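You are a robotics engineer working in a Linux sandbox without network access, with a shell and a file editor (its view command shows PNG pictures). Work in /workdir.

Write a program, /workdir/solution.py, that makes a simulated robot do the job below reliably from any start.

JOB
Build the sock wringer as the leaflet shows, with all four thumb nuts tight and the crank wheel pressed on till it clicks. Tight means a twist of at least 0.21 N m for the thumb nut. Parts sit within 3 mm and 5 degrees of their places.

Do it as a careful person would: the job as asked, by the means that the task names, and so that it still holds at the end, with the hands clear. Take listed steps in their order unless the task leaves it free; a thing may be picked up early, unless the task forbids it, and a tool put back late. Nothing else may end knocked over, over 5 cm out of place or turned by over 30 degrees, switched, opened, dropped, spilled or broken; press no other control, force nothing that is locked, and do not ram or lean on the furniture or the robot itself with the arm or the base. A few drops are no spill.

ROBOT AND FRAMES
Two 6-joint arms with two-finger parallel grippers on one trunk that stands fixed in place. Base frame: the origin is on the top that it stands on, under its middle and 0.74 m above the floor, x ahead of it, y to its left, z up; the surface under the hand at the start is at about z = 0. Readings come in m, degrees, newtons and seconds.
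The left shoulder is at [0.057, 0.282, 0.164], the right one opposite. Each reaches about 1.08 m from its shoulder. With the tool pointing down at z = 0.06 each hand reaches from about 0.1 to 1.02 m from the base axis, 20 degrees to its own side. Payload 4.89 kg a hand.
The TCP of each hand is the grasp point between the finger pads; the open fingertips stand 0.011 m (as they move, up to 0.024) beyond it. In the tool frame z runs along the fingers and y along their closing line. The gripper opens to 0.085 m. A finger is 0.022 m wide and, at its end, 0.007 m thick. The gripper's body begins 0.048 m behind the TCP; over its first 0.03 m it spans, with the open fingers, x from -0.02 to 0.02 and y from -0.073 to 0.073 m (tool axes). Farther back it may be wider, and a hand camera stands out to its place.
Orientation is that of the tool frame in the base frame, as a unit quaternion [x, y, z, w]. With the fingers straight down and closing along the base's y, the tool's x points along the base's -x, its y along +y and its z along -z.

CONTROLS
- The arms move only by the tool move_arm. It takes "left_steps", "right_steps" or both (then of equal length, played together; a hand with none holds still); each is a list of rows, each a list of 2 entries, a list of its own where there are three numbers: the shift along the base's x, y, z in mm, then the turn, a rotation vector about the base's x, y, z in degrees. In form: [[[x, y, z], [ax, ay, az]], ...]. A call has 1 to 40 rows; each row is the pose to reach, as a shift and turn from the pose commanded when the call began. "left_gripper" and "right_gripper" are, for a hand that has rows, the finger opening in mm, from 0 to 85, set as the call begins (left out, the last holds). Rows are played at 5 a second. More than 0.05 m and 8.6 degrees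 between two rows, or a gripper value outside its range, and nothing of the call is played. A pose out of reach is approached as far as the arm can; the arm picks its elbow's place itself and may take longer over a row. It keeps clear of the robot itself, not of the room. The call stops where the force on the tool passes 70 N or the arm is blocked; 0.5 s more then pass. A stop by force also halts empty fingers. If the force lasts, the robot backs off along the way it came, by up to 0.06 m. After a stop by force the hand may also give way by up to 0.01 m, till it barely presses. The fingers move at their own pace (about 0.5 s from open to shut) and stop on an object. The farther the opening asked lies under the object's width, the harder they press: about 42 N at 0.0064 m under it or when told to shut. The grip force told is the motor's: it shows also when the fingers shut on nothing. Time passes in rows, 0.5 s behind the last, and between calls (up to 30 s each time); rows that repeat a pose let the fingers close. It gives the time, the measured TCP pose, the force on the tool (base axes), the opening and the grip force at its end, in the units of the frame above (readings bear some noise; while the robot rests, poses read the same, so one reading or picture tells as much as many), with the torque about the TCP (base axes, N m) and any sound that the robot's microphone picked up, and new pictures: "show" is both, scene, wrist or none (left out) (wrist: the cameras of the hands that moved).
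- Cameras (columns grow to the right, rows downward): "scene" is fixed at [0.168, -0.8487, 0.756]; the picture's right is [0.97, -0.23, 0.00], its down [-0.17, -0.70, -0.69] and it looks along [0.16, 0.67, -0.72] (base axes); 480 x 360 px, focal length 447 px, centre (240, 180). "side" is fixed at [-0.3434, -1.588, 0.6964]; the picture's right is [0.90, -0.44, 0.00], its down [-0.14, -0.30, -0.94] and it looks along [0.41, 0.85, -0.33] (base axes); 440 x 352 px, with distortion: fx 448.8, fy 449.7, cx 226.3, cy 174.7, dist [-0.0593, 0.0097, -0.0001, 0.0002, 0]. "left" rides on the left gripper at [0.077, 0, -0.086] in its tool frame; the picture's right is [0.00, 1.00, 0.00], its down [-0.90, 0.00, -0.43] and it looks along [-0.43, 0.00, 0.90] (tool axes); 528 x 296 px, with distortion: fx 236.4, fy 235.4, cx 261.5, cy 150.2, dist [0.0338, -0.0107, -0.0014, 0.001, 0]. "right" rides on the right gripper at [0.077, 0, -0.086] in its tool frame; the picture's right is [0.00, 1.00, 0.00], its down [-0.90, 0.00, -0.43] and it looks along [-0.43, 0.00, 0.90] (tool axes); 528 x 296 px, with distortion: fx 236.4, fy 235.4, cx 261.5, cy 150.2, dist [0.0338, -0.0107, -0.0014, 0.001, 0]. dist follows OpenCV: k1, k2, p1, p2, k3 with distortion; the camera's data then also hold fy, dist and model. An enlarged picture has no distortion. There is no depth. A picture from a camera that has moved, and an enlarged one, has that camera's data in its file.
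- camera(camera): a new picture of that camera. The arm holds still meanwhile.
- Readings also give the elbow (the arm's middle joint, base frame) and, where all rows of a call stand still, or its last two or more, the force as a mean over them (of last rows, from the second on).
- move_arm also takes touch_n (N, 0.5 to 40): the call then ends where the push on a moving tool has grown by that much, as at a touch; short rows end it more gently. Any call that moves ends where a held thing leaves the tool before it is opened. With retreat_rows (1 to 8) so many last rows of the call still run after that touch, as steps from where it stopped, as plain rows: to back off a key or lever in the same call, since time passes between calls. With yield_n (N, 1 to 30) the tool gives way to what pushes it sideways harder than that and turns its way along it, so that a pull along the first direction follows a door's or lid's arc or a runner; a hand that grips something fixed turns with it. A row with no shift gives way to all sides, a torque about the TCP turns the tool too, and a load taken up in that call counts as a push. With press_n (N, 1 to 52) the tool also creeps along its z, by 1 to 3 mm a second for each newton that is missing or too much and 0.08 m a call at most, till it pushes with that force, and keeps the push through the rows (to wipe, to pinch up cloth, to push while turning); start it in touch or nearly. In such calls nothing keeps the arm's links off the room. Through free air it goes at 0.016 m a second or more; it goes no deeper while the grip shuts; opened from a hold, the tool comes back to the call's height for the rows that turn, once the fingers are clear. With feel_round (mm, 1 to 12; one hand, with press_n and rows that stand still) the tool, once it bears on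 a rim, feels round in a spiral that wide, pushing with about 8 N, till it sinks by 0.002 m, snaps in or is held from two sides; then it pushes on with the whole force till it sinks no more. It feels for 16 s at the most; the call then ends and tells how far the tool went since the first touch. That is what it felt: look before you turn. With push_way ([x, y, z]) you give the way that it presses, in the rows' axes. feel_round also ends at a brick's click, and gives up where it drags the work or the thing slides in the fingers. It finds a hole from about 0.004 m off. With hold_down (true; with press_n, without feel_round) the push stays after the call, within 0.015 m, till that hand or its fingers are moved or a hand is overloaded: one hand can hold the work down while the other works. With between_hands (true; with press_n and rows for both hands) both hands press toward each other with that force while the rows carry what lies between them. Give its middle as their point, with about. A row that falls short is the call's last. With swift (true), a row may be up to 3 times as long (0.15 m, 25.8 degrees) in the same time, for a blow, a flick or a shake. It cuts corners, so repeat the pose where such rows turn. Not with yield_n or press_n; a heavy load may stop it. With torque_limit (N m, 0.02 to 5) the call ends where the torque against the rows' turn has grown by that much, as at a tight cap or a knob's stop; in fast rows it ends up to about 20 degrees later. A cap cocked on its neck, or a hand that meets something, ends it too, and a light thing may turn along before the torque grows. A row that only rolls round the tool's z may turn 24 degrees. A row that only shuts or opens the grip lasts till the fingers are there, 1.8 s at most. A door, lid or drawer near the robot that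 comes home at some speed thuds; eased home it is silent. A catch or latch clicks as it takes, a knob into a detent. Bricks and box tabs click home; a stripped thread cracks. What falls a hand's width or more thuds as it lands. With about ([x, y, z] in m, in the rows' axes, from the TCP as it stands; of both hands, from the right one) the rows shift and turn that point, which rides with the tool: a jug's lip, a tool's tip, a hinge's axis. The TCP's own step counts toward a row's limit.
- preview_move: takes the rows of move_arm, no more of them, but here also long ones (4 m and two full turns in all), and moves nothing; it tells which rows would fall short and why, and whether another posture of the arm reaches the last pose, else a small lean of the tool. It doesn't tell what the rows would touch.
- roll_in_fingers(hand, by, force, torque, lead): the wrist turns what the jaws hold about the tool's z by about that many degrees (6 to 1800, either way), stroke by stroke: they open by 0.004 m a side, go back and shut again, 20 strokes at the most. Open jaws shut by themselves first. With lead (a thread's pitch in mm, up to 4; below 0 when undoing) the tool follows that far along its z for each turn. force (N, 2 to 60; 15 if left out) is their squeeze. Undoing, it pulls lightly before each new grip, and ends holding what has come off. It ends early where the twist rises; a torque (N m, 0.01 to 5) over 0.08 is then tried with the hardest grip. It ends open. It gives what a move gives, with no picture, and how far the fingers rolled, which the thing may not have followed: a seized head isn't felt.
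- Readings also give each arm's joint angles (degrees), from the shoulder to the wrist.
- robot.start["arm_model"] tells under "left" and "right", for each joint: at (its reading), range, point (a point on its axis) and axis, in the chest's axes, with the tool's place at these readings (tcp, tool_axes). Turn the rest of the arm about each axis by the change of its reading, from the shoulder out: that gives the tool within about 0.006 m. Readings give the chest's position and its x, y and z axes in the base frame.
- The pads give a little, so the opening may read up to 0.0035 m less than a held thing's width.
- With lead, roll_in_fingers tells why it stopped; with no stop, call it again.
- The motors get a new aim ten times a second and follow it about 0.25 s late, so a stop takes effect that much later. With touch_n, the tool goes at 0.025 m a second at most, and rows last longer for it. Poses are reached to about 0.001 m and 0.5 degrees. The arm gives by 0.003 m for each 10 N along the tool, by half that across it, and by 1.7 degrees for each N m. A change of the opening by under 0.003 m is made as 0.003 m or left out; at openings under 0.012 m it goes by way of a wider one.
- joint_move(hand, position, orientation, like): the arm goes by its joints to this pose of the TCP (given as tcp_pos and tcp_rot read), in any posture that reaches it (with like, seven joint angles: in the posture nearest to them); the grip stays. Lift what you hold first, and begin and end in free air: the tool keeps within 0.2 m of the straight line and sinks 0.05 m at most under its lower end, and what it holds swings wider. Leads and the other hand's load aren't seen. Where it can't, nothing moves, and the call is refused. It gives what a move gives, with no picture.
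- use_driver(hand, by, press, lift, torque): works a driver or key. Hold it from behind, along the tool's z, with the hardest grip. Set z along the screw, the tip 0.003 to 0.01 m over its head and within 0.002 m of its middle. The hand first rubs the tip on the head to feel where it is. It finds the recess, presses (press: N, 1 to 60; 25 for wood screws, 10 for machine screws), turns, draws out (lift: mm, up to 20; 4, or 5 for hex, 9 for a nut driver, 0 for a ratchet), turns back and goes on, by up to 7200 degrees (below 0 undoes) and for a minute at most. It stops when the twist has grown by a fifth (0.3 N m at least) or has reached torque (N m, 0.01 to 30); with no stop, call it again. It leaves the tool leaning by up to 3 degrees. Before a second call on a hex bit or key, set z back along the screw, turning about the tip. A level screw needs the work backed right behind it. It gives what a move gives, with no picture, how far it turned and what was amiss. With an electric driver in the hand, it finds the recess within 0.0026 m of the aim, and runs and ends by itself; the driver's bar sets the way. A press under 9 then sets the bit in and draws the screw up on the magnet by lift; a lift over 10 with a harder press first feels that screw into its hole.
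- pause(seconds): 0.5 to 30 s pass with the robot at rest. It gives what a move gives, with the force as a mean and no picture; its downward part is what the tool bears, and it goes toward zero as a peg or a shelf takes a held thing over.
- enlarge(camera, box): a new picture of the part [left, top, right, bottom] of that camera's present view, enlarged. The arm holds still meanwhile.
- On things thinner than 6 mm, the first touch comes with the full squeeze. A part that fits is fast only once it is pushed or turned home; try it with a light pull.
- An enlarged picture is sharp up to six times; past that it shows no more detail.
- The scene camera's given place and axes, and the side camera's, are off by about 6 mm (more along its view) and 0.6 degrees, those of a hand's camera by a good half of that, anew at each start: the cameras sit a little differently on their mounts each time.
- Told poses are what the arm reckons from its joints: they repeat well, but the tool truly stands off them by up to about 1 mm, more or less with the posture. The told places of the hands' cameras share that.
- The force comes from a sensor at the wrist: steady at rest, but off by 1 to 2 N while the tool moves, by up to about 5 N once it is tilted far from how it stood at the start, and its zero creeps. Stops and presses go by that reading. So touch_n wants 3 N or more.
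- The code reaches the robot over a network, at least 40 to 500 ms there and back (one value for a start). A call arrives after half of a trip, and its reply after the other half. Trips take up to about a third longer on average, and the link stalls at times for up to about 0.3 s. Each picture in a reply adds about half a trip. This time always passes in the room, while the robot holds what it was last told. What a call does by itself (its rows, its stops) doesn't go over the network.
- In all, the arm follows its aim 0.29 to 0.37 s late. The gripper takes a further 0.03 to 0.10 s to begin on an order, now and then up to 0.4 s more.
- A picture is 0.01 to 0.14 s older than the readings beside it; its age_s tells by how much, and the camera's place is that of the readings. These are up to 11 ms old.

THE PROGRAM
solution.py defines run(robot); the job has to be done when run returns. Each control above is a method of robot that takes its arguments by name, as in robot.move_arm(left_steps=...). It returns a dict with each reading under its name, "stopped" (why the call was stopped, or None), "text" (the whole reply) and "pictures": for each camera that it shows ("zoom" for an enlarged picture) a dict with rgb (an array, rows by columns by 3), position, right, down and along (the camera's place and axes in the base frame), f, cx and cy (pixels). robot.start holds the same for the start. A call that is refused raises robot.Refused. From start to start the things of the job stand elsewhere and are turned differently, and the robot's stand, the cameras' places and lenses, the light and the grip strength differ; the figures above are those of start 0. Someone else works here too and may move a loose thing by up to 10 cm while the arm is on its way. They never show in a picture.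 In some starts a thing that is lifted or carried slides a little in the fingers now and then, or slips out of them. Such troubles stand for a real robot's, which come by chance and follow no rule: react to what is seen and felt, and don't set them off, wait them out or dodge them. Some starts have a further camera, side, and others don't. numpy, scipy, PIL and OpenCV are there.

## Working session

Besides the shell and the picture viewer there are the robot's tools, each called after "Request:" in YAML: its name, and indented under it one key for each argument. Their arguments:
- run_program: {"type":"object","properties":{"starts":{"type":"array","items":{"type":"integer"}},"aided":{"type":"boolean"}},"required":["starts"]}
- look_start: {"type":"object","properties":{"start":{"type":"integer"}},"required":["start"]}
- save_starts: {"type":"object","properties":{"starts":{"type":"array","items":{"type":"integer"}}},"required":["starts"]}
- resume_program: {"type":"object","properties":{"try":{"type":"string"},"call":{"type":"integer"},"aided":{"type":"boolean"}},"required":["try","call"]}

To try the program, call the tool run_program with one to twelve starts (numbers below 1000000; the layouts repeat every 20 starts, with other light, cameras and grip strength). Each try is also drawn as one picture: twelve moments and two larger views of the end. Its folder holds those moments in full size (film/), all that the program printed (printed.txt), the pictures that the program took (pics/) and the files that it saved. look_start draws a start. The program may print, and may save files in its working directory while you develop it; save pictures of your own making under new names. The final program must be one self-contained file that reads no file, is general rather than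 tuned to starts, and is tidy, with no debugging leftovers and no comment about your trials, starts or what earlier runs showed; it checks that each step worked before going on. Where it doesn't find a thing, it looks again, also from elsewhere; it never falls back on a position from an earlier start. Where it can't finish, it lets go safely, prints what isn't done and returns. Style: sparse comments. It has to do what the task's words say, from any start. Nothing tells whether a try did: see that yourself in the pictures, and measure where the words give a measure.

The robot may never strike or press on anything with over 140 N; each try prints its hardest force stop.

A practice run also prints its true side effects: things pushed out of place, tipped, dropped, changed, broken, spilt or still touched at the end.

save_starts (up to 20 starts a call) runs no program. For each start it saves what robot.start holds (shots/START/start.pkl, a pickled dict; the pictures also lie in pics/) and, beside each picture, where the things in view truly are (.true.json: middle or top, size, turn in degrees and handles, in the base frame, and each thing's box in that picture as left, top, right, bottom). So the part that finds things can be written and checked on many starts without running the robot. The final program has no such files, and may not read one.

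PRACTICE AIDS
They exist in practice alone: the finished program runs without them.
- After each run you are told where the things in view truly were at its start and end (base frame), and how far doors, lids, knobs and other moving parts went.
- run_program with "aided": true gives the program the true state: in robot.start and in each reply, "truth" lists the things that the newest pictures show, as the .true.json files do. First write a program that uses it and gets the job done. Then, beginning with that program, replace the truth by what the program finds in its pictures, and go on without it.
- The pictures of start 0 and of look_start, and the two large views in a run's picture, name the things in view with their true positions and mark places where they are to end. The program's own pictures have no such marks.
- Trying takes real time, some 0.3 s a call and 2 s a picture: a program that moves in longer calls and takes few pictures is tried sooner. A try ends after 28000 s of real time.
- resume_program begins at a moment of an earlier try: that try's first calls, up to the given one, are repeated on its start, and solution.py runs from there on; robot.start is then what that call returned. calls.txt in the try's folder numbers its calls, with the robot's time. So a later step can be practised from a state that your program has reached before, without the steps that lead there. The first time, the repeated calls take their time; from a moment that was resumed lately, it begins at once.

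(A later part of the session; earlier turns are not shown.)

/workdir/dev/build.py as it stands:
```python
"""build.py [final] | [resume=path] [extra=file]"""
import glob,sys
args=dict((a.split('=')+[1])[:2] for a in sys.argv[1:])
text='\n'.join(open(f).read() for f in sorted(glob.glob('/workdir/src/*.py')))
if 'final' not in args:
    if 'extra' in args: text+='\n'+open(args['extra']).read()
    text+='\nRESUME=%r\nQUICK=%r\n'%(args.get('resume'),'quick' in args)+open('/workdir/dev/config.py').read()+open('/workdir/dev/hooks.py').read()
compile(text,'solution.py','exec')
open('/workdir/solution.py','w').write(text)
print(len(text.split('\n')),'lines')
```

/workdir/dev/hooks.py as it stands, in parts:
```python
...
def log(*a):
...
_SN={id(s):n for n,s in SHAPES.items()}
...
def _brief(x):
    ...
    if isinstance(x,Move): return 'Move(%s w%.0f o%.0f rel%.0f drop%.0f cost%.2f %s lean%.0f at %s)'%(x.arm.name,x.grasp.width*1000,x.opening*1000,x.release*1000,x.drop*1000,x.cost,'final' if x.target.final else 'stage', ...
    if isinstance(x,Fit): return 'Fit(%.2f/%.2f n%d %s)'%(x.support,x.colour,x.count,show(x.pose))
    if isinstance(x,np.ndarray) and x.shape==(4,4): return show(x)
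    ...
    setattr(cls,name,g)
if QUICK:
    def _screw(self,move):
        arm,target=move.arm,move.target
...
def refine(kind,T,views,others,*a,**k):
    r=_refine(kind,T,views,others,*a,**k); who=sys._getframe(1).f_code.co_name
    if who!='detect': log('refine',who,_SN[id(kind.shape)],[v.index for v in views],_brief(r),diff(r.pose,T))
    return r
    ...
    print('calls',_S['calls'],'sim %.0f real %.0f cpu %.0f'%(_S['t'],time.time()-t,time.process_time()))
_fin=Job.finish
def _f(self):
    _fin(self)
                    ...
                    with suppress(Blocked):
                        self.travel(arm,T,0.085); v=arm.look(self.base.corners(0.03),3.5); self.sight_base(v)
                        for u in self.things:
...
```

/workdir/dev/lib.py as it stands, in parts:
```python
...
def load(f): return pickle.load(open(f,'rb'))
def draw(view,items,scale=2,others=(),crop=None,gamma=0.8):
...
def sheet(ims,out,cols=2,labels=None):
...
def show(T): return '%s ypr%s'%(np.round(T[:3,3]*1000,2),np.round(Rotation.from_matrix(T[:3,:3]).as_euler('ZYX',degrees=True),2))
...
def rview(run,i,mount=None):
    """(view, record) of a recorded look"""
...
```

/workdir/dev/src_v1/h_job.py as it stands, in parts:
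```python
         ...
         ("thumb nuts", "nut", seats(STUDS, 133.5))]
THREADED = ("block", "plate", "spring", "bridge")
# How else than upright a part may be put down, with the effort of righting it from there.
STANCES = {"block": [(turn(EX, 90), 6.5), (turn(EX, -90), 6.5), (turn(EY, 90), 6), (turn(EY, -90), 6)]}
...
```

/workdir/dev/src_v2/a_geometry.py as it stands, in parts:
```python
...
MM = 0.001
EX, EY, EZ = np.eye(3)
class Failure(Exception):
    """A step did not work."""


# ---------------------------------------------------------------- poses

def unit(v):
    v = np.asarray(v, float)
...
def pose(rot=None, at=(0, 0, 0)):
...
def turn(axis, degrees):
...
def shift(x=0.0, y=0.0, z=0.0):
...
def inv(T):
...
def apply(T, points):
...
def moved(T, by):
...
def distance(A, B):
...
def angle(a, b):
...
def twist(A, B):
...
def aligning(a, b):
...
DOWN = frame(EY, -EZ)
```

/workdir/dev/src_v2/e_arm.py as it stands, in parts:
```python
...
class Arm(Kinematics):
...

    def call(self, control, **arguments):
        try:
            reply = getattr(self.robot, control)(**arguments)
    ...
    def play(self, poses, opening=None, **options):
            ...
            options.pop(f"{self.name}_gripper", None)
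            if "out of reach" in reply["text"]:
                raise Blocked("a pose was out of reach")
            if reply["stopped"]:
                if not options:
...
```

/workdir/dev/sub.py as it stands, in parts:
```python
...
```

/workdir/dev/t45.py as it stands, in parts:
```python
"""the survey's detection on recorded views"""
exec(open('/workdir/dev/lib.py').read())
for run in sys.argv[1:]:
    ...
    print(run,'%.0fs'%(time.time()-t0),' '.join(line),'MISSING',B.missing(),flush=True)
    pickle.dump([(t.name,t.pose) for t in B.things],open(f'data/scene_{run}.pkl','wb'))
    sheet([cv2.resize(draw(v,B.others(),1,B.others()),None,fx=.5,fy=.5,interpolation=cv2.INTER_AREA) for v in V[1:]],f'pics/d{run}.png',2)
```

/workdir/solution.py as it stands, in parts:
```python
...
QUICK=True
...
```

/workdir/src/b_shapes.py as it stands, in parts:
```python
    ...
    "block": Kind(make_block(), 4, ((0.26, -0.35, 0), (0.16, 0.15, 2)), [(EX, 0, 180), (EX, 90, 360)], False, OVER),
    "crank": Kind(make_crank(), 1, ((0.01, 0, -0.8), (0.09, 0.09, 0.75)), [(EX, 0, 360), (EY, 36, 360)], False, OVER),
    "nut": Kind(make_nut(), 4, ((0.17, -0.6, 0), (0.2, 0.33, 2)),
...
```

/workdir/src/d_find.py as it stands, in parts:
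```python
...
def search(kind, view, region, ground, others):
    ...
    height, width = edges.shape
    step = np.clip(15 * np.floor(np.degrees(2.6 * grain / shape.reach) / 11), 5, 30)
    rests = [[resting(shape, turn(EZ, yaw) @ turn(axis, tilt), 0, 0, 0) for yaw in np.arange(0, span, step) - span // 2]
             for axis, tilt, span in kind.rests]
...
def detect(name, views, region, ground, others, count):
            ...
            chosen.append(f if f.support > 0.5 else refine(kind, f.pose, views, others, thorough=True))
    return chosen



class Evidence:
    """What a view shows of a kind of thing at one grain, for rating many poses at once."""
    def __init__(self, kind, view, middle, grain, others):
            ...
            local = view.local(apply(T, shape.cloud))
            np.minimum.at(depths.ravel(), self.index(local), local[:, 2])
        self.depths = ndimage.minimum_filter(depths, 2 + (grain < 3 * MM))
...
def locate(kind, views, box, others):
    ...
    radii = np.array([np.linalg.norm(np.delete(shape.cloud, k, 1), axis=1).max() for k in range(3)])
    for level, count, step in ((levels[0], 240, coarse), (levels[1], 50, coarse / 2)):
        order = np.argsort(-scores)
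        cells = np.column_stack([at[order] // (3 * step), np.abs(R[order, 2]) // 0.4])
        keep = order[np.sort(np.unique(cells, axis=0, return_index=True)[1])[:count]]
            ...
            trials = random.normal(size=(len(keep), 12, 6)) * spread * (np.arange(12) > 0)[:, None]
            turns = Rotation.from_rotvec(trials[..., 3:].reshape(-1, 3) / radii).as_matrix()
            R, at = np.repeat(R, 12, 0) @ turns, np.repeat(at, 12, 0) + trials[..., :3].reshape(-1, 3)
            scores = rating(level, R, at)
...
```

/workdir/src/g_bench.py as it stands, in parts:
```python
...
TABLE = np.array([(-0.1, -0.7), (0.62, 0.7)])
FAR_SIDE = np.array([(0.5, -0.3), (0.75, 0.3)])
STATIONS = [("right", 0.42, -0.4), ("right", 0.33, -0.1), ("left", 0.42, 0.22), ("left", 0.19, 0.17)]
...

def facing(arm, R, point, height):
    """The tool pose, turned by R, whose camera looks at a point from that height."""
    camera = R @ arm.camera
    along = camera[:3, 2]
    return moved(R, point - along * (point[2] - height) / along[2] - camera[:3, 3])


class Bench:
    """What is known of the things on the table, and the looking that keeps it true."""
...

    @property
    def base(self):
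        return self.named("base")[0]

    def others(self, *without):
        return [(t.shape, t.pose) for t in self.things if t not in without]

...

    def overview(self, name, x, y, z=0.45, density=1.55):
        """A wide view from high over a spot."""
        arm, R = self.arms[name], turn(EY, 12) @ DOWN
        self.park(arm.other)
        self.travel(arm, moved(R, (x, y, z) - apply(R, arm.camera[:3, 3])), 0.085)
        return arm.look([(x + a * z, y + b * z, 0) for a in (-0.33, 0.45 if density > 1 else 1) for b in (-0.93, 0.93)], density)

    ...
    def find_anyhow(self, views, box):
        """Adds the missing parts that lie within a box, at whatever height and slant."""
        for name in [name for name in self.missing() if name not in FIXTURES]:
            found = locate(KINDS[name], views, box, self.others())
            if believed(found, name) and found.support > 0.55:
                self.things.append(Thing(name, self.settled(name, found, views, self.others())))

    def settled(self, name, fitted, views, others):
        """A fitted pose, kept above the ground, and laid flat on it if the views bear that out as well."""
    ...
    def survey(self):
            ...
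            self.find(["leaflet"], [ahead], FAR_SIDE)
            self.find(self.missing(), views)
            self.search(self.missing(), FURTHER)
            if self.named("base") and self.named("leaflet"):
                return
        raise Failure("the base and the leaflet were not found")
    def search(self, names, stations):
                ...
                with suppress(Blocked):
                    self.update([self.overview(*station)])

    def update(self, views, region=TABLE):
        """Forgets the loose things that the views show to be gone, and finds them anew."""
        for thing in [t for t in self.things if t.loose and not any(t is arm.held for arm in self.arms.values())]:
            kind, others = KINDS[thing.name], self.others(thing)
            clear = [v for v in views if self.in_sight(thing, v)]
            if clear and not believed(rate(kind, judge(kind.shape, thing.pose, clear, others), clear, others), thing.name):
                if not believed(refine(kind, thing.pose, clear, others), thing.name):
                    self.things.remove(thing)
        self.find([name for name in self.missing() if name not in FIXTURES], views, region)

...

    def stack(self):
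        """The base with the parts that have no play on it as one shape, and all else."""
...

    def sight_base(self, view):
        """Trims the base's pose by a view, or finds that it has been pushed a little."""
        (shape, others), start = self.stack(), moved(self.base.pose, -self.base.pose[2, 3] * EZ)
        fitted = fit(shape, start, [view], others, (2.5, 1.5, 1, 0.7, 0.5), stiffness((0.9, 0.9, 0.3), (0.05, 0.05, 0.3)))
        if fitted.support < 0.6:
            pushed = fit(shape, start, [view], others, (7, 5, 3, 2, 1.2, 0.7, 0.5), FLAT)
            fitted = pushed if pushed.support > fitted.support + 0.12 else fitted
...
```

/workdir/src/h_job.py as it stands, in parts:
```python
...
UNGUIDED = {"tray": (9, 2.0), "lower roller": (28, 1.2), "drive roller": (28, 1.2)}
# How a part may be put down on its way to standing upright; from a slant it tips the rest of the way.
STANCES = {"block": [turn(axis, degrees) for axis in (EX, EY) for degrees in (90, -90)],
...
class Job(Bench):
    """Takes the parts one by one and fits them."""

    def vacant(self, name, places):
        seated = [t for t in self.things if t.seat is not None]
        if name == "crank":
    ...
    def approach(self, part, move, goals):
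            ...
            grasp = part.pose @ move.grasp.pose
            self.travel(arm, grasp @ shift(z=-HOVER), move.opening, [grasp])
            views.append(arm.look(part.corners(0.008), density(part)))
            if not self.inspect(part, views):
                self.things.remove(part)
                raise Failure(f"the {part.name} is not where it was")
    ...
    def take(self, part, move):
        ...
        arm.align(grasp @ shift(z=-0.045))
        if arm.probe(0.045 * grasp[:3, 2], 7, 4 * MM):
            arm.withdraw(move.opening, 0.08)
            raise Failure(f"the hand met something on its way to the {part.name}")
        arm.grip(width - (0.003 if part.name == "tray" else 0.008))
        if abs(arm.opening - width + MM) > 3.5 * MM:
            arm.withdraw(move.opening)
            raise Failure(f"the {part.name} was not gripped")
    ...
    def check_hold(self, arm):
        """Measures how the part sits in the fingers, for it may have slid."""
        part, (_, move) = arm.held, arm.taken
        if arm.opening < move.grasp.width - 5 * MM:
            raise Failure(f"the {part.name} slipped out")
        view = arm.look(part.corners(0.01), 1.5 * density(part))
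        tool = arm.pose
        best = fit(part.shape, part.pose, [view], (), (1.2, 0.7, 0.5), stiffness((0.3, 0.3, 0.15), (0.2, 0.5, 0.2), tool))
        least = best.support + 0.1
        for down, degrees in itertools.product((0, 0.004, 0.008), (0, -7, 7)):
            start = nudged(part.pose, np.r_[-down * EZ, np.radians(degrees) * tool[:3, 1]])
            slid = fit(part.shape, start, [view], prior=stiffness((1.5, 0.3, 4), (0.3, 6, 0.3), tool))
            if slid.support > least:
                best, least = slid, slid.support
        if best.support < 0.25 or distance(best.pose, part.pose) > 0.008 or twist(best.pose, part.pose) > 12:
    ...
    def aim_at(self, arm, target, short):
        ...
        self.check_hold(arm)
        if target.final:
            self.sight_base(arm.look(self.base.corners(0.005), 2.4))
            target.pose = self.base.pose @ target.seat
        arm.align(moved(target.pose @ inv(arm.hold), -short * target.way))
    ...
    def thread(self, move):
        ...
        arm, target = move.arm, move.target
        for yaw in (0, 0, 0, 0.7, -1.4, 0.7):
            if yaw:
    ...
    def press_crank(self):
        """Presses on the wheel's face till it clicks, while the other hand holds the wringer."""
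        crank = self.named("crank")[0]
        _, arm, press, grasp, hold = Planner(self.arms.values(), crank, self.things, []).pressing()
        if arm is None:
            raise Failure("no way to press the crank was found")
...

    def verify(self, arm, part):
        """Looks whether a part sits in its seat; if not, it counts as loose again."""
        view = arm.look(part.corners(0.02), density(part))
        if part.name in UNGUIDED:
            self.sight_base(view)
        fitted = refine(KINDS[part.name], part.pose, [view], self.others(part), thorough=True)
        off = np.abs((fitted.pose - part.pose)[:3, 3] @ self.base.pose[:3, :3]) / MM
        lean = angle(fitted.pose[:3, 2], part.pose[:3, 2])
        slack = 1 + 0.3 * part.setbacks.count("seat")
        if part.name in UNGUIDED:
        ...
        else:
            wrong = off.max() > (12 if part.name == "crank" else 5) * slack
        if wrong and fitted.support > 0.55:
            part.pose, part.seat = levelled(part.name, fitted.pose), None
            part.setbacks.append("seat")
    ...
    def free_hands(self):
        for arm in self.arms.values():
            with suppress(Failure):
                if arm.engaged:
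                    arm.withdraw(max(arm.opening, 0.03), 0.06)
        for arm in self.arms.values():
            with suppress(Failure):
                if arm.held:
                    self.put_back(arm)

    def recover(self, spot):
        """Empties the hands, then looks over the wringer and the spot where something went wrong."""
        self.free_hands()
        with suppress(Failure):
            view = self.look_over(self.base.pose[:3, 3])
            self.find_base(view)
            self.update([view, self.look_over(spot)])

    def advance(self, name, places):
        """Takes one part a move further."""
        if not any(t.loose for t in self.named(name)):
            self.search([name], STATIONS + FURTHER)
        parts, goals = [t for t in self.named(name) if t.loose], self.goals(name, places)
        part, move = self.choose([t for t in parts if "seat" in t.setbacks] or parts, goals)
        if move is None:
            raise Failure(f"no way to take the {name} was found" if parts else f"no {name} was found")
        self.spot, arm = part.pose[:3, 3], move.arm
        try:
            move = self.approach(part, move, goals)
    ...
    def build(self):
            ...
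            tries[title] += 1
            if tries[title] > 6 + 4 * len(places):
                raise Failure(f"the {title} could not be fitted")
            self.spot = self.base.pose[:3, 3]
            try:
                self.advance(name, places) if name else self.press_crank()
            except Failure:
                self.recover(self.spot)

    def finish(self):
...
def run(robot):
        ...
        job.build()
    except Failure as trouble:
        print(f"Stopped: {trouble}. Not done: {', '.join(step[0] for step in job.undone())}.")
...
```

```bash
cd /workdir; cat > dev/e1.py <<'EOF'
exec(open('/workdir/dev/sub.py').read())
sub('src/e_arm.py',
('''            if "out of reach" in reply["text"]:
                raise Blocked("a pose was out of reach")
''','''            if "left the tool" in reply["text"] and (self.held or self.other.held):
                raise Failure("the part slipped out of the fingers")
            if "out of reach" in reply["text"]:
                raise Blocked("a pose was out of reach")
'''),
('''    def call(self, control, **arguments):
''','''    @property
    def holding(self):
        return self.read("grasp_force") > 5 and self.opening > self.taken[1].grasp.width - 5 * MM

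    def call(self, control, **arguments):
'''))
sub('src/g_bench.py',
('''    def overview(self, name, x, y, z=0.45, density=1.55):
        """A wide view from high over a spot."""
        arm, R = self.arms[name], turn(EY, 12) @ DOWN
        self.park(arm.other)
        self.travel(arm, moved(R, (x, y, z) - apply(R, arm.camera[:3, 3])), 0.085)
        return arm.look(''','''    def hover(self, arm, eye, sight=-EZ):
        """Brings a hand's camera to a place from where it has a free view along `sight`."""
        R = aligning(-EZ, sight) @ turn(EY, 12) @ DOWN
        self.park(arm.other)
        self.travel(arm, moved(R, eye - apply(R, arm.camera[:3, 3])), 0.085)

    def look_round(self, box):
        """Views of a box from several sides, all by one hand."""
        middle = box.mean(0)
        for arm in sorted(self.arms.values(), key=lambda arm: -arm.side * middle[1]):
            views = []
            for offset in np.array([(-0.13, 0, 0.33), (-0.02, 0.13, 0.33), (0.09, 0, 0.34), (-0.02, -0.13, 0.33)]):
                with suppress(Blocked):
                    self.hover(arm, middle + offset, -offset)
                    views.append(arm.look(list(itertools.product(*box.T)), 1.9))
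            if len(views) > 1:
                return views
        raise Blocked("no hand gets a view")

    def overview(self, name, x, y, z=0.45, density=1.55):
        """A wide view from high over a spot."""
        arm = self.arms[name]
        self.hover(arm, (x, y, z))
        return arm.look('''),
('''def facing(arm, R, point, height):
    """The tool pose, turned by R, whose camera looks at a point from that height."""
    camera = R @ arm.camera
    along = camera[:3, 2]
    return moved(R, point - along * (point[2] - height) / along[2] - camera[:3, 3])


''',''),
('''        for name in [name for name in self.missing() if name not in FIXTURES]:
            found = locate(KINDS[name], views, box, self.others())
            if believed(found, name) and found.support > 0.55:
                self.things.append(''','''        for name in [name for name in self.missing() if name not in FIXTURES]:
            while name in self.missing():
                found = locate(KINDS[name], views, box, self.others())
                if not believed(found, name) or found.support < 0.5:
                    break
                self.things.append('''),
('''            self.find(self.missing(), views)
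            self.search(''','''            self.find(self.missing(), views)
            for pair in (views[:2], views[2:]):
                self.find_anyhow(pair, np.column_stack([TABLE, (0.005, 0.04)]))
            self.search('''),
('''            if clear and not believed(rate(kind, judge(kind.shape, thing.pose, clear, others), clear, others), thing.name):
                if not believed(refine(kind, thing.pose, clear, others), thing.name):
                    self.things.remove(thing)
''','''            if clear:
                fitted = refine(kind, thing.pose, clear, others)
                if fitted.support < 0.6:
                    fitted = refine(kind, thing.pose, clear, others, thorough=True)
                if not believed(fitted, thing.name):
                    self.things.remove(thing)
                elif judge(kind.shape, thing.pose, clear, others).support < 0.8 * fitted.support:
                    thing.pose = self.settled(thing.name, fitted, clear, others)
'''),
('''    def update(self, views, region=TABLE):
        """Forgets the loose things that the views show to be gone, and finds them anew."""
''','''    def examine(self, point):
        """Looks at a spot from several sides and finds all that lies there anew."""
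        box = point * (1, 1, 0) + [(-0.12, -0.12, 0), (0.12, 0.12, 0.16)]
        views = self.look_round(box)
        if np.linalg.norm(point[:2] - self.base.pose[:2, 3]) < 0.15:
            self.sight_base(views)
        self.update(views)
        self.find_anyhow(views, box)
        return views

    def update(self, views):
        """Forgets the loose things that the views show to be gone, and finds them anew."""
'''),
("if name not in FIXTURES], views, region)","if name not in FIXTURES], views)"),
('''    def sight_base(self, view):
        """Trims the base's pose by a view, or finds that it has been pushed a little."""
''','''    def sight_base(self, views):
        """Trims the base's pose by the views, or finds that it has been pushed a little."""
'''),
("fitted = fit(shape, start, [view], others, (2.5","fitted = fit(shape, start, views, others, (2.5"),
("pushed = fit(shape, start, [view], others","pushed = fit(shape, start, views, others"),
('''    def stack(self):''','''    def over_base(self, part):
        return (np.abs(apply(inv(self.base.pose), part.pose[:3, 3])) < self.base.shape.high + 0.005)[:2].all()

    def stack(self):'''),
)
sub('src/h_job.py',
('''            self.travel(arm, grasp @ shift(z=-HOVER), move.opening, [grasp])
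''','''            self.travel(arm, grasp @ shift(z=-HOVER), move.opening, [grasp])
            if self.over_base(part):
                self.sight_base([arm.look(self.base.corners(0.005), 2.4)])
'''),
('''        if arm.probe(0.045 * grasp[:3, 2], 7, 4 * MM):
            arm.withdraw(move.opening, 0.08)
            raise Failure(f"the hand met something on its way to the {part.name}")
''','''        if arm.probe(0.045 * grasp[:3, 2], 7, 4 * MM):
            if distance(arm.pose, grasp) > 2 * MM:
                arm.withdraw(move.opening, 0.08)
                raise Failure(f"the hand met something on its way to the {part.name}")
            arm.go(arm.pose @ shift(z=-0.7 * MM))
'''),
('''        part, (_, move) = arm.held, arm.taken
        if arm.opening < move.grasp.width - 5 * MM:
            raise Failure(f"the {part.name} slipped out")
        view = arm.look(part.corners(0.01), 1.5 * density(part))
        tool = arm.pose
''','''        part, tool = arm.held, arm.pose
        view = arm.look(part.corners(0.01), 1.5 * density(part))
        if not arm.holding:
            raise Failure(f"the {part.name} slipped out of the fingers")
'''),
("self.sight_base(arm.look(self.base.corners(0.005), 2.4))\n            target.pose","self.sight_base([arm.look(self.base.corners(0.005), 2.4)])\n            target.pose"),
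('''        if target.final:
            self.verify(arm, part)
''','''        if not target.final:
            part.setbacks.append("moved")
        elif part.name != "nut":
            view = arm.look(part.corners(0.02), density(part))
            if part.name in UNGUIDED:
                self.sight_base([view])
            self.verify(part, [view])
'''),
("for yaw in (0, 0, 0, 0.7, -1.4, 0.7):","for yaw in (0, 0, 0, 0.7, -1.4):"),
('''    def verify(self, arm, part):
        """Looks whether a part sits in its seat; if not, it counts as loose again."""
        view = arm.look(part.corners(0.02), density(part))
        if part.name in UNGUIDED:
            self.sight_base(view)
        fitted = refine(KINDS[part.name], part.pose, [view], self.others(part), thorough=True)
''','''    def verify(self, part, views):
        """Checks that a part sits in its seat; if not, it counts as loose again."""
        others = self.others(part)
        fitted = refine(KINDS[part.name], part.pose, views, others, thorough=True)
'''),
('''        lean = angle(fitted.pose[:3, 2], part.pose[:3, 2])
''','''        lean = 90 - abs(90 - angle(fitted.pose[:3, 2], part.pose[:3, 2]))
'''),
('''            wrong = off.max() > (12 if part.name == "crank" else 5) * slack
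        if wrong and fitted.support > 0.55:
''','''            wrong = off.max() > (12 if part.name == "crank" else 5) * slack
        if wrong and fitted.support > max(0.55, judge(part.shape, part.pose, views, others).support + 0.08):
'''),
('''        if arm.opening < move.grasp.width - 5 * MM:
            self.things.remove(part)
            return arm.withdraw(move.opening, 0.06)
        rise = max(move.lift, 0.04)
        try:
            if np.linalg.norm((arm.pose - origin)[:2, 3]) > 0.002:
                self.travel(arm, moved(origin, rise * EZ))
        finally:
            arm.probe((origin[2, 3] - arm.aim[2, 3] - 0.003) * EZ, 5, 3 * MM)
            arm.withdraw(move.opening)
''','''        with suppress(Failure):
            if arm.holding and np.linalg.norm((arm.pose - origin)[:2, 3]) > 0.002:
                self.travel(arm, moved(origin, max(move.lift, 0.04) * EZ))
        with suppress(Failure):
            if arm.holding:
                arm.probe((origin[2, 3] - arm.aim[2, 3] - 0.003) * EZ, 5, 3 * MM)
        if not arm.holding:
            self.things.remove(part)
        self.spot = part.pose[:3, 3]
        arm.withdraw(move.opening, 0.07)
'''),
('''    def recover(self, spot):
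        """Empties the hands, then looks over the wringer and the spot where something went wrong."""
        self.free_hands()
        with suppress(Failure):
            view = self.look_over(self.base.pose[:3, 3])
            self.find_base(view)
            self.update([view, self.look_over(spot)])
''','''    def recover(self):
        """Empties the hands, then looks over the wringer and the spot where something went wrong."""
        self.free_hands()
        with suppress(Failure):
            self.find_base(self.look_over(self.base.pose[:3, 3]))
        with suppress(Failure):
            self.examine(self.spot)
        with suppress(Failure):
            if self.missing():
                self.update([self.look_over(self.spot)])

    def hunt(self, name):
        """Looks for a part all over the table, and then more closely on the wringer and the boards."""
        self.search([name], STATIONS)
        places = [apply(t.pose, (x, 0, 0)) for t in self.things for x in (0.07, -0.07) if t is self.base or t.name in BOARDS]
        for point in sorted(places, key=lambda point: np.linalg.norm(point - self.spot)):
            with suppress(Failure):
                if name in self.missing():
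                    self.examine(point)
        self.search([name], FURTHER)

    def adopt(self, name, places):
        """A part that has slid down its studs by itself counts as fitted."""
        for part, goal in itertools.product(self.named(name), self.goals(name, places)):
            if part.loose and distance(part.pose, goal.pose) < 3.5 * MM and twist(part.pose, goal.pose) < 12:
                part.pose, part.seat = goal.pose, goal.seat
                return True
        return False
'''),
('''        if not any(t.loose for t in self.named(name)):
            self.search([name], STATIONS + FURTHER)
        parts, goals = [t for t in self.named(name) if t.loose], self.goals(name, places)
        part, move = self.choose([t for t in parts if "seat" in t.setbacks] or parts, goals)
        if move is None:
            raise Failure(f"no way to take the {name} was found" if parts else f"no {name} was found")
        self.spot, arm = part.pose[:3, 3], move.arm
''','''        if name in self.missing():
            self.hunt(name)
        if name in THREADED and self.adopt(name, places):
            return
        parts, goals = [t for t in self.named(name) if t.loose], self.goals(name, places)
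        if not parts:
            raise Stop(f"no {name} was found")
        parts = [t for t in parts if self.over_base(t)] or parts
        part, move = self.choose(parts, goals)
        self.spot = (part or parts[0]).pose[:3, 3]
        if move is None:
            raise Failure(f"no way to take the {name} was found")
        arm = move.arm
'''),
('''            if tries[title] > 6 + 4 * len(places):
                raise Failure(f"the {title} could not be fitted")
            self.spot = self.base.pose[:3, 3]
            try:
                self.advance(name, places) if name else self.press_crank()
            except Failure:
                self.recover(self.spot)
''','''            if tries[title] > 8 + 5 * len(places):
                raise Stop(f"the {title} could not be fitted")
            try:
                self.advance(name, places) if name else self.press_crank()
            except Failure:
                self.recover()
'''),
("    except Failure as trouble:","    except (Failure, Stop) as trouble:"),
('''        crank = self.named("crank")[0]
''','''        crank = self.named("crank")[0]
        self.spot = crank.pose[:3, 3]
'''),
('''# How a part may be put down''','''THREADED = ("block", "plate", "spring", "bridge")
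# How a part may be put down'''),
('''    """Takes the parts one by one and fits them."""
''','''    """Takes the parts one by one and fits them."""

    spot = np.array([0.35, 0, 0])
'''),
)
sub('src/a_geometry.py',('''    """A step did not work."""
''','''    """A step did not work."""


class Stop(Exception):
    """The job cannot be finished."""
'''))
EOF
python3 dev/e1.py && python3 dev/build.py
```

```text
2437 lines
```

```bash
cd /workdir; cat > dev/e2.py <<'EOF'
exec(open('/workdir/dev/sub.py').read())
sub('src/g_bench.py',
('''                    self.update([self.overview(*station)])
''','''                    view = self.overview(*station)
                    self.update([view])
                    self.find_anyhow([view], TABLE_TOP)
'''),
("self.find_anyhow(pair, np.column_stack([TABLE, (0.005, 0.04)]))","self.find_anyhow(pair, TABLE_TOP)"),
('''FAR_SIDE =''','''TABLE_TOP = np.column_stack([TABLE, (0.005, 0.04)])
FAR_SIDE ='''),
('''        self.find_anyhow(views, box)
        return views
''','''        self.find_anyhow(views, box)
'''))
sub('dev/hooks.py',
('''_fin=Job.finish
''','''_rec=Job.recover
def _r(self):
    e=str(sys.exc_info()[1]); _S.setdefault('errs',[]).append(e); print('%.0f s: %s'%(_S['t'],e))
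    if len(_S['errs'])>=MAXREP and len(set(_S['errs'][-MAXREP:]))==1 and 'slipped' not in e or len(_S['errs'])>MAXERR:
        print('ABORT'); self.free_hands(); raise SystemExit
    _rec(self)
Job.recover=_r
_locate=locate
def locate(kind,views,box,others):
    t=time.process_time(); r=_locate(kind,views,box,others); log('locate',_SN[id(kind.shape)],[v.index for v in views],'%.1fs'%(time.process_time()-t),_brief(r)); return r
def facing(arm, R, point, height):
    camera = R @ arm.camera
    along = camera[:3, 2]
    return moved(R, point - along * (point[2] - height) / along[2] - camera[:3, 3])
_fin=Job.finish
'''),
("self.sight_base(v)","self.sight_base([v])"),
("if who!='detect': log(","if who not in ('detect','locate','<genexpr>','<listcomp>') and not (who=='update' and r.support>0.6): log("))
EOF
python3 dev/e2.py; cat > dev/config.py <<'EOF'
TRACE_IN=['advance','approach','take','put','screw','search','slip_on','press_crank','recover','put_back','verify','examine','hunt']
TRACE_OUT=['choose','inspect','crank_effort']
CHECKPOINTS=['advance','press_crank','finish']
FINAL_LOOK=True
MAXREP,MAXERR=4,14
EOF
cat > dev/t46.py <<'EOF'
"""the survey's detection on recorded views, with the fallback"""
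exec(open('/workdir/dev/lib.py').read())
_locate=locate
def locate(kind,views,box,others):
    t=time.time(); r=_locate(kind,views,box,others); print('   locate',[n for n,k in KINDS.items() if k is kind],[v.index for v in views],'%.2f/%.2f'%(r.support,r.colour),show(r.pose),'%.1fs'%(time.time()-t)); return r
for run in sys.argv[1:]:
    V=[rview(run,i)[0] for i in (3,4,5,6,7)]; B=Bench.__new__(Bench); B.things=[]; t0=time.time()
    B.find(['leaflet'],V[:1],FAR_SIDE); B.find(B.missing(),V[1:]); print(run,'missing',B.missing(),'%.0fs'%(time.time()-t0))
    keep=list(B.things)
    for pair in (V[1:3],V[3:]): B.find_anyhow(pair,TABLE_TOP)
    print('  then missing',B.missing())
    pickle.dump([(t.name,t.pose) for t in B.things],open(f'data/scene_{run}.pkl','wb'))
    sheet([cv2.resize(draw(v,B.others(),1,B.others()),None,fx=.5,fy=.5,interpolation=cv2.INTER_AREA) for v in V[1:]],f'pics/d{run}.png',2)
    B.things=keep
    for v in V[1:]: B.find_anyhow([v],TABLE_TOP)
    print('  single views: missing',B.missing(),flush=True)
EOF
(python3 dev/t46.py 029_start35 > /tmp/a.txt 2>&1 &) ; python3 dev/t46.py 029_start38; sleep 20; cat /tmp/a.txt
```

```text
029_start38 missing ['crank'] 82s
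   locate ['crank'] [4, 5] 0.45/0.77 [ 535.11 -536.56   15.02] ypr[-102.51  -15.42  -19.83] 3.0s
   locate ['crank'] [6, 7] 0.31/0.70 [372.62  -1.91  36.78] ypr[-14.88  30.09  51.62] 3.1s
  then missing ['crank']
   locate ['crank'] [4] 0.47/0.73 [ 530.47 -529.12   45.85] ypr[-81.39 -60.88  54.12] 1.6s
   locate ['crank'] [5] 0.40/0.95 [ 467.94 -295.27   42.63] ypr[ 31.37 -47.89  50.88] 1.7s
   locate ['crank'] [6] 0.32/1.00 [455.51 168.04  40.3 ] ypr[-25.67  61.72 -99.73] 1.7s
   locate ['crank'] [7] 0.23/0.97 [91.03 39.15 40.26] ypr[17.27  2.64  1.71] 1.4s
  single views: missing ['crank']
029_start35 missing ['spring'] 83s
   locate ['spring'] [4, 5] 0.86/0.94 [311.02 232.87  13.69] ypr[36.28  0.53  1.07] 1.9s
   locate ['spring'] [4, 5] 0.77/0.91 [311.6  222.51  27.33] ypr[-65.     1.3   -0.19] 2.1s
  then missing []
   locate ['spring'] [4] 0.51/0.03 [ 531.37 -285.55   19.77] ypr[-84.06  23.78 104.84] 1.2s
   locate ['spring'] [5] 0.86/0.95 [310.91 233.96  12.28] ypr[-125.97   -0.18  178.48] 1.2s
   locate ['spring'] [5] 0.76/0.91 [311.64 221.88  28.12] ypr[88.66 -0.94  0.68] 1.2s
  single views: missing []
```

```bash
cd /workdir; cat > dev/t47.py <<'EOF'
exec(open('/workdir/dev/lib.py').read())
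ims=[]
for run,ids,at in (('029_start35',(5,6,7),(0.33,0.25,0.02)),('029_start38',(4,3),(0.53,-0.52,0.02))):
    sc=load(f'data/scene_{run}.pkl'); O=[(SHAPES[n],T) for n,T in sc]
    for n,T in sc:
        if n=='spring' and '35' in run: print(n,show(T))
    for i in ids:
        v,_=rview(run,i); im=draw(v,O,2,O); p=(v.project(np.array(at))*2).astype(int); print(i,p/2,v.rgb.shape,v.eye)
        im=np.pad(im,((200,200),(200,200),(0,0)))[max(p[1],0):max(p[1],0)+400,max(p[0],0):max(p[0],0)+400]
        if im.size: ims.append(im)
sheet(ims,'pics/a.png',3)
EOF
python3 dev/t47.py
```

```text
spring [204.49 291.9   11.28] ypr[-111.68   28.93   -0.  ]
spring [307.61 125.82  16.  ] ypr[-0.  0. -0.]
spring [311.19 230.99  16.  ] ypr[-0.  0.  0.]
spring [311.6  222.51  27.33] ypr[0.   0.72 1.1 ]
5 [1282.   254.5] (556, 1458, 3) [ 0.3288 -0.1018  0.4568]
6 [773.5 107.5] (557, 1446, 3) [0.4166 0.2165 0.4517]
7 [832.5 465.5] (555, 1440, 3) [0.1864 0.1668 0.4516]
4 [537.5 423. ] (557, 1443, 3) [ 0.4215 -0.398   0.4461]
3 [ 78.  197.5] (559, 983, 3) [ 0.5015 -0.0482  0.5464]
```

View /workdir/pics/a.png

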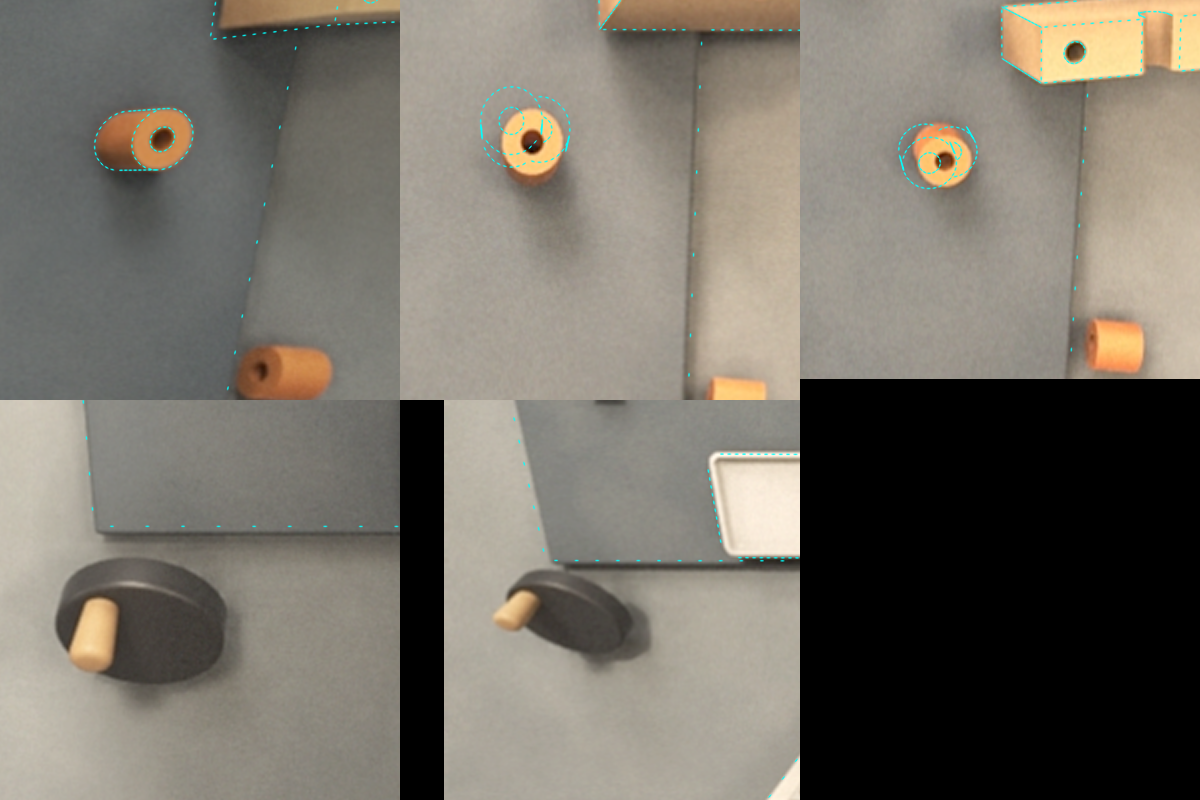

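```bash
cd /workdir; cat > dev/e3.py <<'EOF'
exec(open('/workdir/dev/sub.py').read())
sub('src/d_find.py',("np.minimum.at(depths.ravel(), self.index(local), local[:, 2])","np.minimum.at(depths.ravel(), self.index(local), local[:, 2] * (shape is not kind.shape))"),
('''    return chosen



class''','''    return chosen


class'''))
sub('src/g_bench.py',('''            for pair in (views[:2], views[2:]):
                self.find_anyhow(pair, TABLE_TOP)
''','''            self.find_anyhow(views[:2], np.minimum(TABLE_TOP, (1, 0.05, 1)))
            self.find_anyhow(views[2:], np.maximum(TABLE_TOP, (-1, 0, 0)))
'''))
EOF
python3 dev/e3.py; cat > dev/t48.py <<'EOF'
exec(open('/workdir/dev/lib.py').read())
run='029_start38'; sc=load(f'data/scene_{run}.pkl'); O=[(SHAPES[n],T) for n,T in sc]
V=[rview(run,i)[0] for i in (3,4)]; K=KINDS['crank']
box=np.array([(0.49,-0.56,0.005),(0.57,-0.46,0.04)]); ims=[]
for vs in (V,V[1:]):
    f=locate(K,vs,box,O); print(f.support,f.colour,show(f.pose),angle(f.pose[:3,2],EZ),[judge(K.shape,f.pose,[v],O).support for v in V])
    for v in V:
        im=draw(v,[(K.shape,f.pose)],3,O); p=(v.project(f.pose[:3,3])*3).astype(int)
        ims.append(np.pad(im,((200,200),(200,200),(0,0)))[p[1]:p[1]+400,p[0]:p[0]+400])
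sheet(ims,'pics/a.png',4)
run='029_start35'; sc=load(f'data/scene_{run}.pkl')[:-2]; B=Bench.__new__(Bench); B.things=[Thing(*t) for t in sc]
V=[rview(run,i)[0] for i in (4,5,6,7)]
for k in range(2):
    f=locate(KINDS['spring'],V[2:],np.maximum(TABLE_TOP,(-1,0,0)),B.others()); print(f.support,f.colour,show(f.pose)); B.things.append(Thing('spring',f.pose))
EOF
python3 dev/t48.py
```

```text
0.6798922072417101 0.7049621343612671 [ 537.52 -540.     19.29] ypr[-147.18  -32.66  -16.31] 36.095489958318424 [np.float64(0.5011498468016632), np.float64(0.854892639006527)]
0.27433440042827856 0.9281899333000183 [ 541.4  -528.76   19.27] ypr[-42.82  33.44  50.71] 58.10096671342482 [np.float64(0.09892687712130308), np.float64(0.27433440042827856)]
0.8814390574774786 0.20973579585552216 [314.27 229.05  15.88] ypr[131.72  -2.05   0.7 ]
0.6427793550925675 0.7070621252059937 [389.2  295.67   8.77] ypr[177.08 -33.43  87.78]
```

View /workdir/pics/a.png

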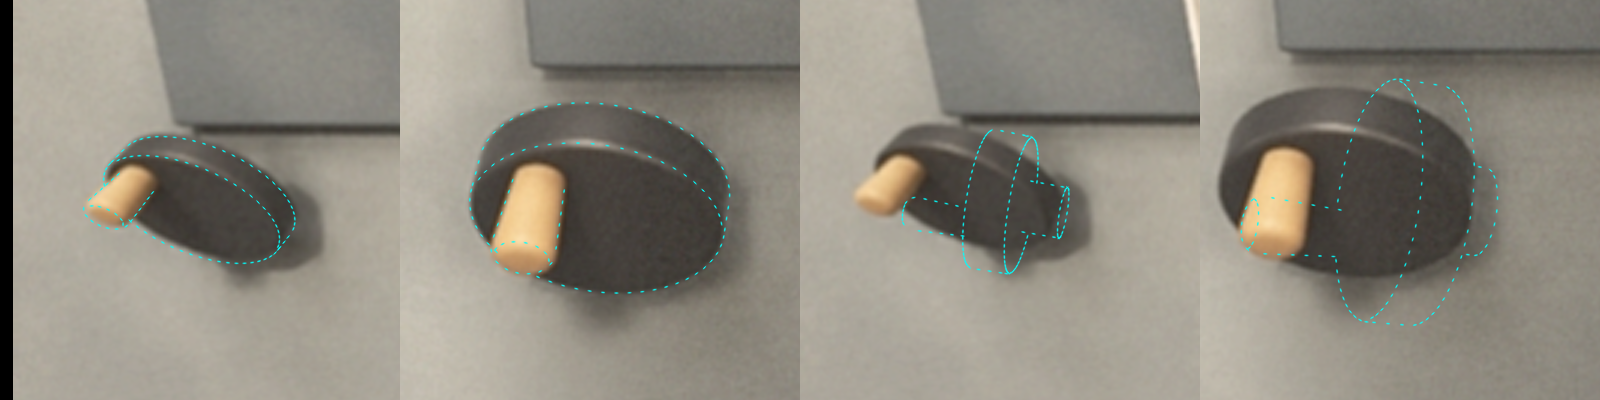

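```bash
cd /workdir; cat > dev/t49.py <<'EOF'
exec(open('/workdir/dev/lib.py').read())
run='029_start38'; sc=load(f'data/scene_{run}.pkl'); O=[(SHAPES[n],T) for n,T in sc]; B=Bench.__new__(Bench); B.things=[Thing(*t) for t in sc]
V=[rview(run,i)[0] for i in (3,4)]; K=KINDS['crank']
box=np.array([(0.49,-0.56,0.005),(0.57,-0.46,0.04)])
T=locate(K,V,box,O).pose; U=locate(K,V[1:],box,O).pose
for g in (3.6*MM,1.8*MM):
    e=Evidence(K,V[1],box.mean(0),g,O); print(g,e.shrink,[e.rate(K.shape,X[None,:3,:3],X[None,:3,3]) for X in (T,U)],[buried(K.shape,X[None,:3,:3],X[None,:3,3],O) for X in (T,U)])
H=sorted(search(K,V[1],TABLE,B.ground,O),key=lambda h:-h[0]); print(len(H))
for i,(s,X) in enumerate(H):
    if distance(X,T)<0.03 or i<6: f=refine(K,X,V[1:],O); print(i,'%.2f'%s,show(X),'%.0f'%angle(X[:3,2],T[:3,2]),'%.2f'%f.support)
print(V[1].project(T[:3,3]),V[1].rgb.shape, likeness(K,sample(V[1].tints,V[1].project(V[1].faces(K.shape,T))[None])[0]).round(1))
print(sample(V[1].tints,V[1].project(V[1].faces(K.shape,T))[None])[0][::6].round(2))
EOF
python3 dev/t49.py
```

```text
0.0036000000000000003 0.1885928126310098 [array([0.7972]), array([0.701])] [array([0.]), array([0.])]
0.0018000000000000002 0.3771856252620196 [array([0.9535]), array([0.7345])] [array([0.]), array([0.])]
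1158
0 0.98 [ 533.25 -527.54   20.67] ypr[-115.   36.    0.] 61 0.27
1 0.94 [ 422.04 -368.55   28.67] ypr[100.  36.   0.] 52 0.22
2 0.93 [ 539.69 -541.26   18.  ] ypr[20.  0.  0.] 36 0.27
3 0.92 [ 531.83 -519.18   20.67] ypr[-120.   36.    0.] 63 0.27
4 0.92 [ 420.79 -379.91   26.  ] ypr[155.   0.   0.] 36 0.24
5 0.89 [ 420.8  -378.75   28.67] ypr[70. 36.  0.] 37 0.18
9 0.86 [ 538.95 -541.75   20.67] ypr[120.  36.   0.] 60 0.34
10 0.86 [ 549.07 -520.32   20.67] ypr[-170.   36.    0.] 72 0.11
21 0.83 [ 532.53 -518.56   18.  ] ypr[25.  0.  0.] 36 0.15
37 0.80 [ 549.86 -523.88   18.  ] ypr[60.  0.  0.] 36 0.13
42 0.79 [ 531.8  -545.32   20.67] ypr[105.  36.   0.] 54 0.28
106 0.75 [ 548.41 -520.99   18.  ] ypr[160.   0.   0.] 36 0.15
112 0.74 [ 558.66 -523.07   18.  ] ypr[160.   0.   0.] 36 0.13
133 0.73 [ 554.88 -520.71   20.67] ypr[175.  36.   0.] 72 0.12
135 0.73 [ 557.8  -523.69   20.67] ypr[160.  36.   0.] 70 0.15
143 0.73 [ 558.65 -525.88   18.  ] ypr[145.   0.   0.] 36 0.17
187 0.71 [ 557.19 -521.57   18.  ] ypr[165.   0.   0.] 36 0.13
298 0.67 [ 520.49 -543.04   20.67] ypr[-25.  36.  -0.] 17 0.29
355 0.65 [ 516.28 -550.89   20.67] ypr[-10.  36.   0.] 8 0.38
523 0.60 [ 516.27 -560.44   20.67] ypr[15. 36.  0.] 6 0.37
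691 0.56 [ 526.11 -565.43   20.67] ypr[105.  36.   0.] 54 0.24
939 0.50 [ 558.62 -552.55   18.  ] ypr[175.   0.   0.] 36 0.29
981 0.49 [ 559.22 -555.9    20.67] ypr[170.  36.   0.] 71 0.22
1021 0.48 [ 522.51 -563.34   18.  ] ypr[55.  0.  0.] 36 0.14
1069 0.47 [ 555.66 -563.52   18.  ] ypr[135.   0.   0.] 36 0.31
[508.6135 434.0051] (557, 1443, 3) [1.  1.  0.  0.  0.  0.1 0.  0.  0.  0.  0.8 0.8 0.9 0.9 0.8 0.9 0.8 0.9 0.9 0.7 0.9 0.8 0.9 0.7 1.  1.  0.8 0.8 1.  1.  0.9 0.6]
[[ 0.02  0.01 -0.86  0.  ]
 [ 0.13 -0.27  0.15  0.55]
 [ 0.03  0.01 -1.26  0.  ]
 [ 0.03  0.   -1.27  0.  ]
 [ 0.02  0.01 -1.06  0.  ]
 [ 0.04  0.   -1.22  0.  ]]
```

```bash
cd /workdir; cat > dev/e4.py <<'EOF'
exec(open('/workdir/dev/sub.py').read())
sub('src/d_find.py',("((levels[0], 240, coarse), (levels[1], 50, coarse / 2))","((levels[0], 500, coarse), (levels[1], 80, coarse / 2))"),
("cells = np.column_stack([at[order] // (3 * step), np.abs(R[order, 2]) // 0.4])",
 "cells = np.column_stack([at[order] // (3 * step), np.rint(1.4 * R[order, :, 2] * np.sign(R[order, 2, 2:]))])"),
('''            turns = Rotation.from_rotvec(trials[..., 3:].reshape(-1, 3) / radii).as_matrix()
''','''            trials[:, 10:, 5] *= radii[2] / spread
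            turns = Rotation.from_rotvec(trials[..., 3:].reshape(-1, 3) / radii).as_matrix()
'''))
sub('src/b_shapes.py',('''((0.01, 0, -0.8), (0.09, 0.09, 0.75)), [(EX, 0, 360), (EY, 36, 360)], False, OVER),''',
'''((0.01, 0, -0.9), (0.09, 0.09, 0.8)),
                  [(EX, 0, 360)] + [(turn(EZ, spin)[:3, 1], 36, 360) for spin in range(0, 360, 72)], False, OVER),'''))
EOF
python3 dev/e4.py; cat dev/t43.py; cat >> dev/t49.py <<'EOF'
print('single',show(U),judge(K.shape,U,V[1:],O).support)
t=time.time(); f=locate(K,V[1:],TABLE_TOP,O); print('table',show(f.pose),f.support,time.time()-t)
t=time.time(); f=detect('crank',[rview(run,i)[0] for i in (4,5,6,7)],TABLE,B.ground,O,1)[0]; print('detect',show(f.pose),f.support,time.time()-t)
EOF
python3 dev/t49.py | tail -3
```

```text
"""leave one out: general search in a large box on the survey views"""
exec(open('/workdir/dev/lib.py').read())
for run in sys.argv[1:]:
    V=[rview(run,i)[0] for i in (4,5,6,7)]; d=rview(run,8)[1]; O=rothers(d); line=[]
    for (n,T,_),o in zip(d['state']['things'],O):
        if n in FIXTURES: continue
        views=V[:2] if T[1,3]<-0.1 else V[2:]
        if len([v for v in views if v.inside(v.project(T[:3,3]),10)])<2: continue
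        box=T[:3,3]*(1,1,0)+np.array([(-0.09,-0.15,0),(0.09,0.12,0.17)])
        t=time.time(); f=locate(KINDS[n],views,box,[x for x in O if x is not o])
        ok=distance(f.pose,T)<0.006
        line.append('%s %s%.2f/%.2f n%d %.0fs'%(n,'' if ok else 'WRONG(%.0f) '%(distance(f.pose,T)*1000),f.support,f.colour,f.count,time.time()-t))
    print(run,' | '.join(line),flush=True)
single [ 537.7  -540.04   19.03] ypr[-145.79  -32.46  -16.65] 0.866670789390135
table [ 532.71 -535.02   20.3 ] ypr[-94.26 -14.04 -18.16] 0.5460315997181558 1.800856113433838
detect [ 538.3  -540.95   16.57] ypr[-146.69  -32.16  -16.  ] 0.7397814993819222 105.78608655929565
```

```bash
cd /workdir; cat > dev/e5.py <<'EOF'
exec(open('/workdir/dev/sub.py').read())
sub('src/d_find.py',("    step = np.clip(15 * np.floor(np.degrees(2.6 * grain / shape.reach) / 11), 5, 30)\n",
"    step = 30 if shape.reach < 0.01 else 15 if shape.reach < 0.04 else 5\n"))
EOF
python3 - <<'EOF'
exec(open('/workdir/dev/lib.py').read())
for n,k in KINDS.items():
    g=max(1.4*MM,k.shape.reach/35); print(n,round(k.shape.reach,4),np.clip(15*np.floor(np.degrees(2.6*g/k.shape.reach)/11),5,30))
EOF
```

```text
leaflet 0.2572 5.0
base 0.1645 5.0
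parts board 0.1953 5.0
roller board 0.2031 5.0
drive roller 0.1071 5.0
lower roller 0.0911 5.0
bridge 0.0977 5.0
tray 0.07 5.0
block 0.045 5.0
crank 0.0367 5.0
nut 0.0155 15.0
spring 0.012 15.0
plate 0.0413 5.0
```

```bash
cd /workdir; sed -i 's/step = 30 if shape.reach < 0.01 else 15 if/step = 15 if/' dev/e5.py; python3 dev/e5.py; python3 - <<'EOF'
exec(open('/workdir/dev/sub.py').read())
sub('dev/hooks.py',("if QUICK:\n","if QUICK and int(os.getcwd().split('start')[-1]) not in FULL:\n"))
EOF
echo "FULL=[42]" >> dev/config.py; (python3 dev/t43.py 021_start1 > /tmp/a.txt 2>&1 &); python3 dev/t49.py | tail -1; sleep 15; cat /tmp/a.txt; python3 dev/build.py quick; python3 -m pyflakes solution.py 2>/dev/null | head
```

```text
detect [ 538.3  -540.95   16.57] ypr[-146.69  -32.16  -16.  ] 0.7397814993819222 39.06717872619629
021_start1 drive roller 0.76/0.97 n275 3s | bridge 0.82/0.95 n390 3s | tray 0.90/0.78 n213 2s | crank 0.80/0.81 n213 3s | nut 0.86/0.92 n150 3s | spring 0.69/0.75 n142 2s | spring 0.81/0.81 n142 3s | spring 0.89/0.57 n112 2s | spring 0.92/0.55 n113 2s | plate 0.94/0.92 n193 2s | plate 0.90/0.91 n215 2s
2456 lines
```

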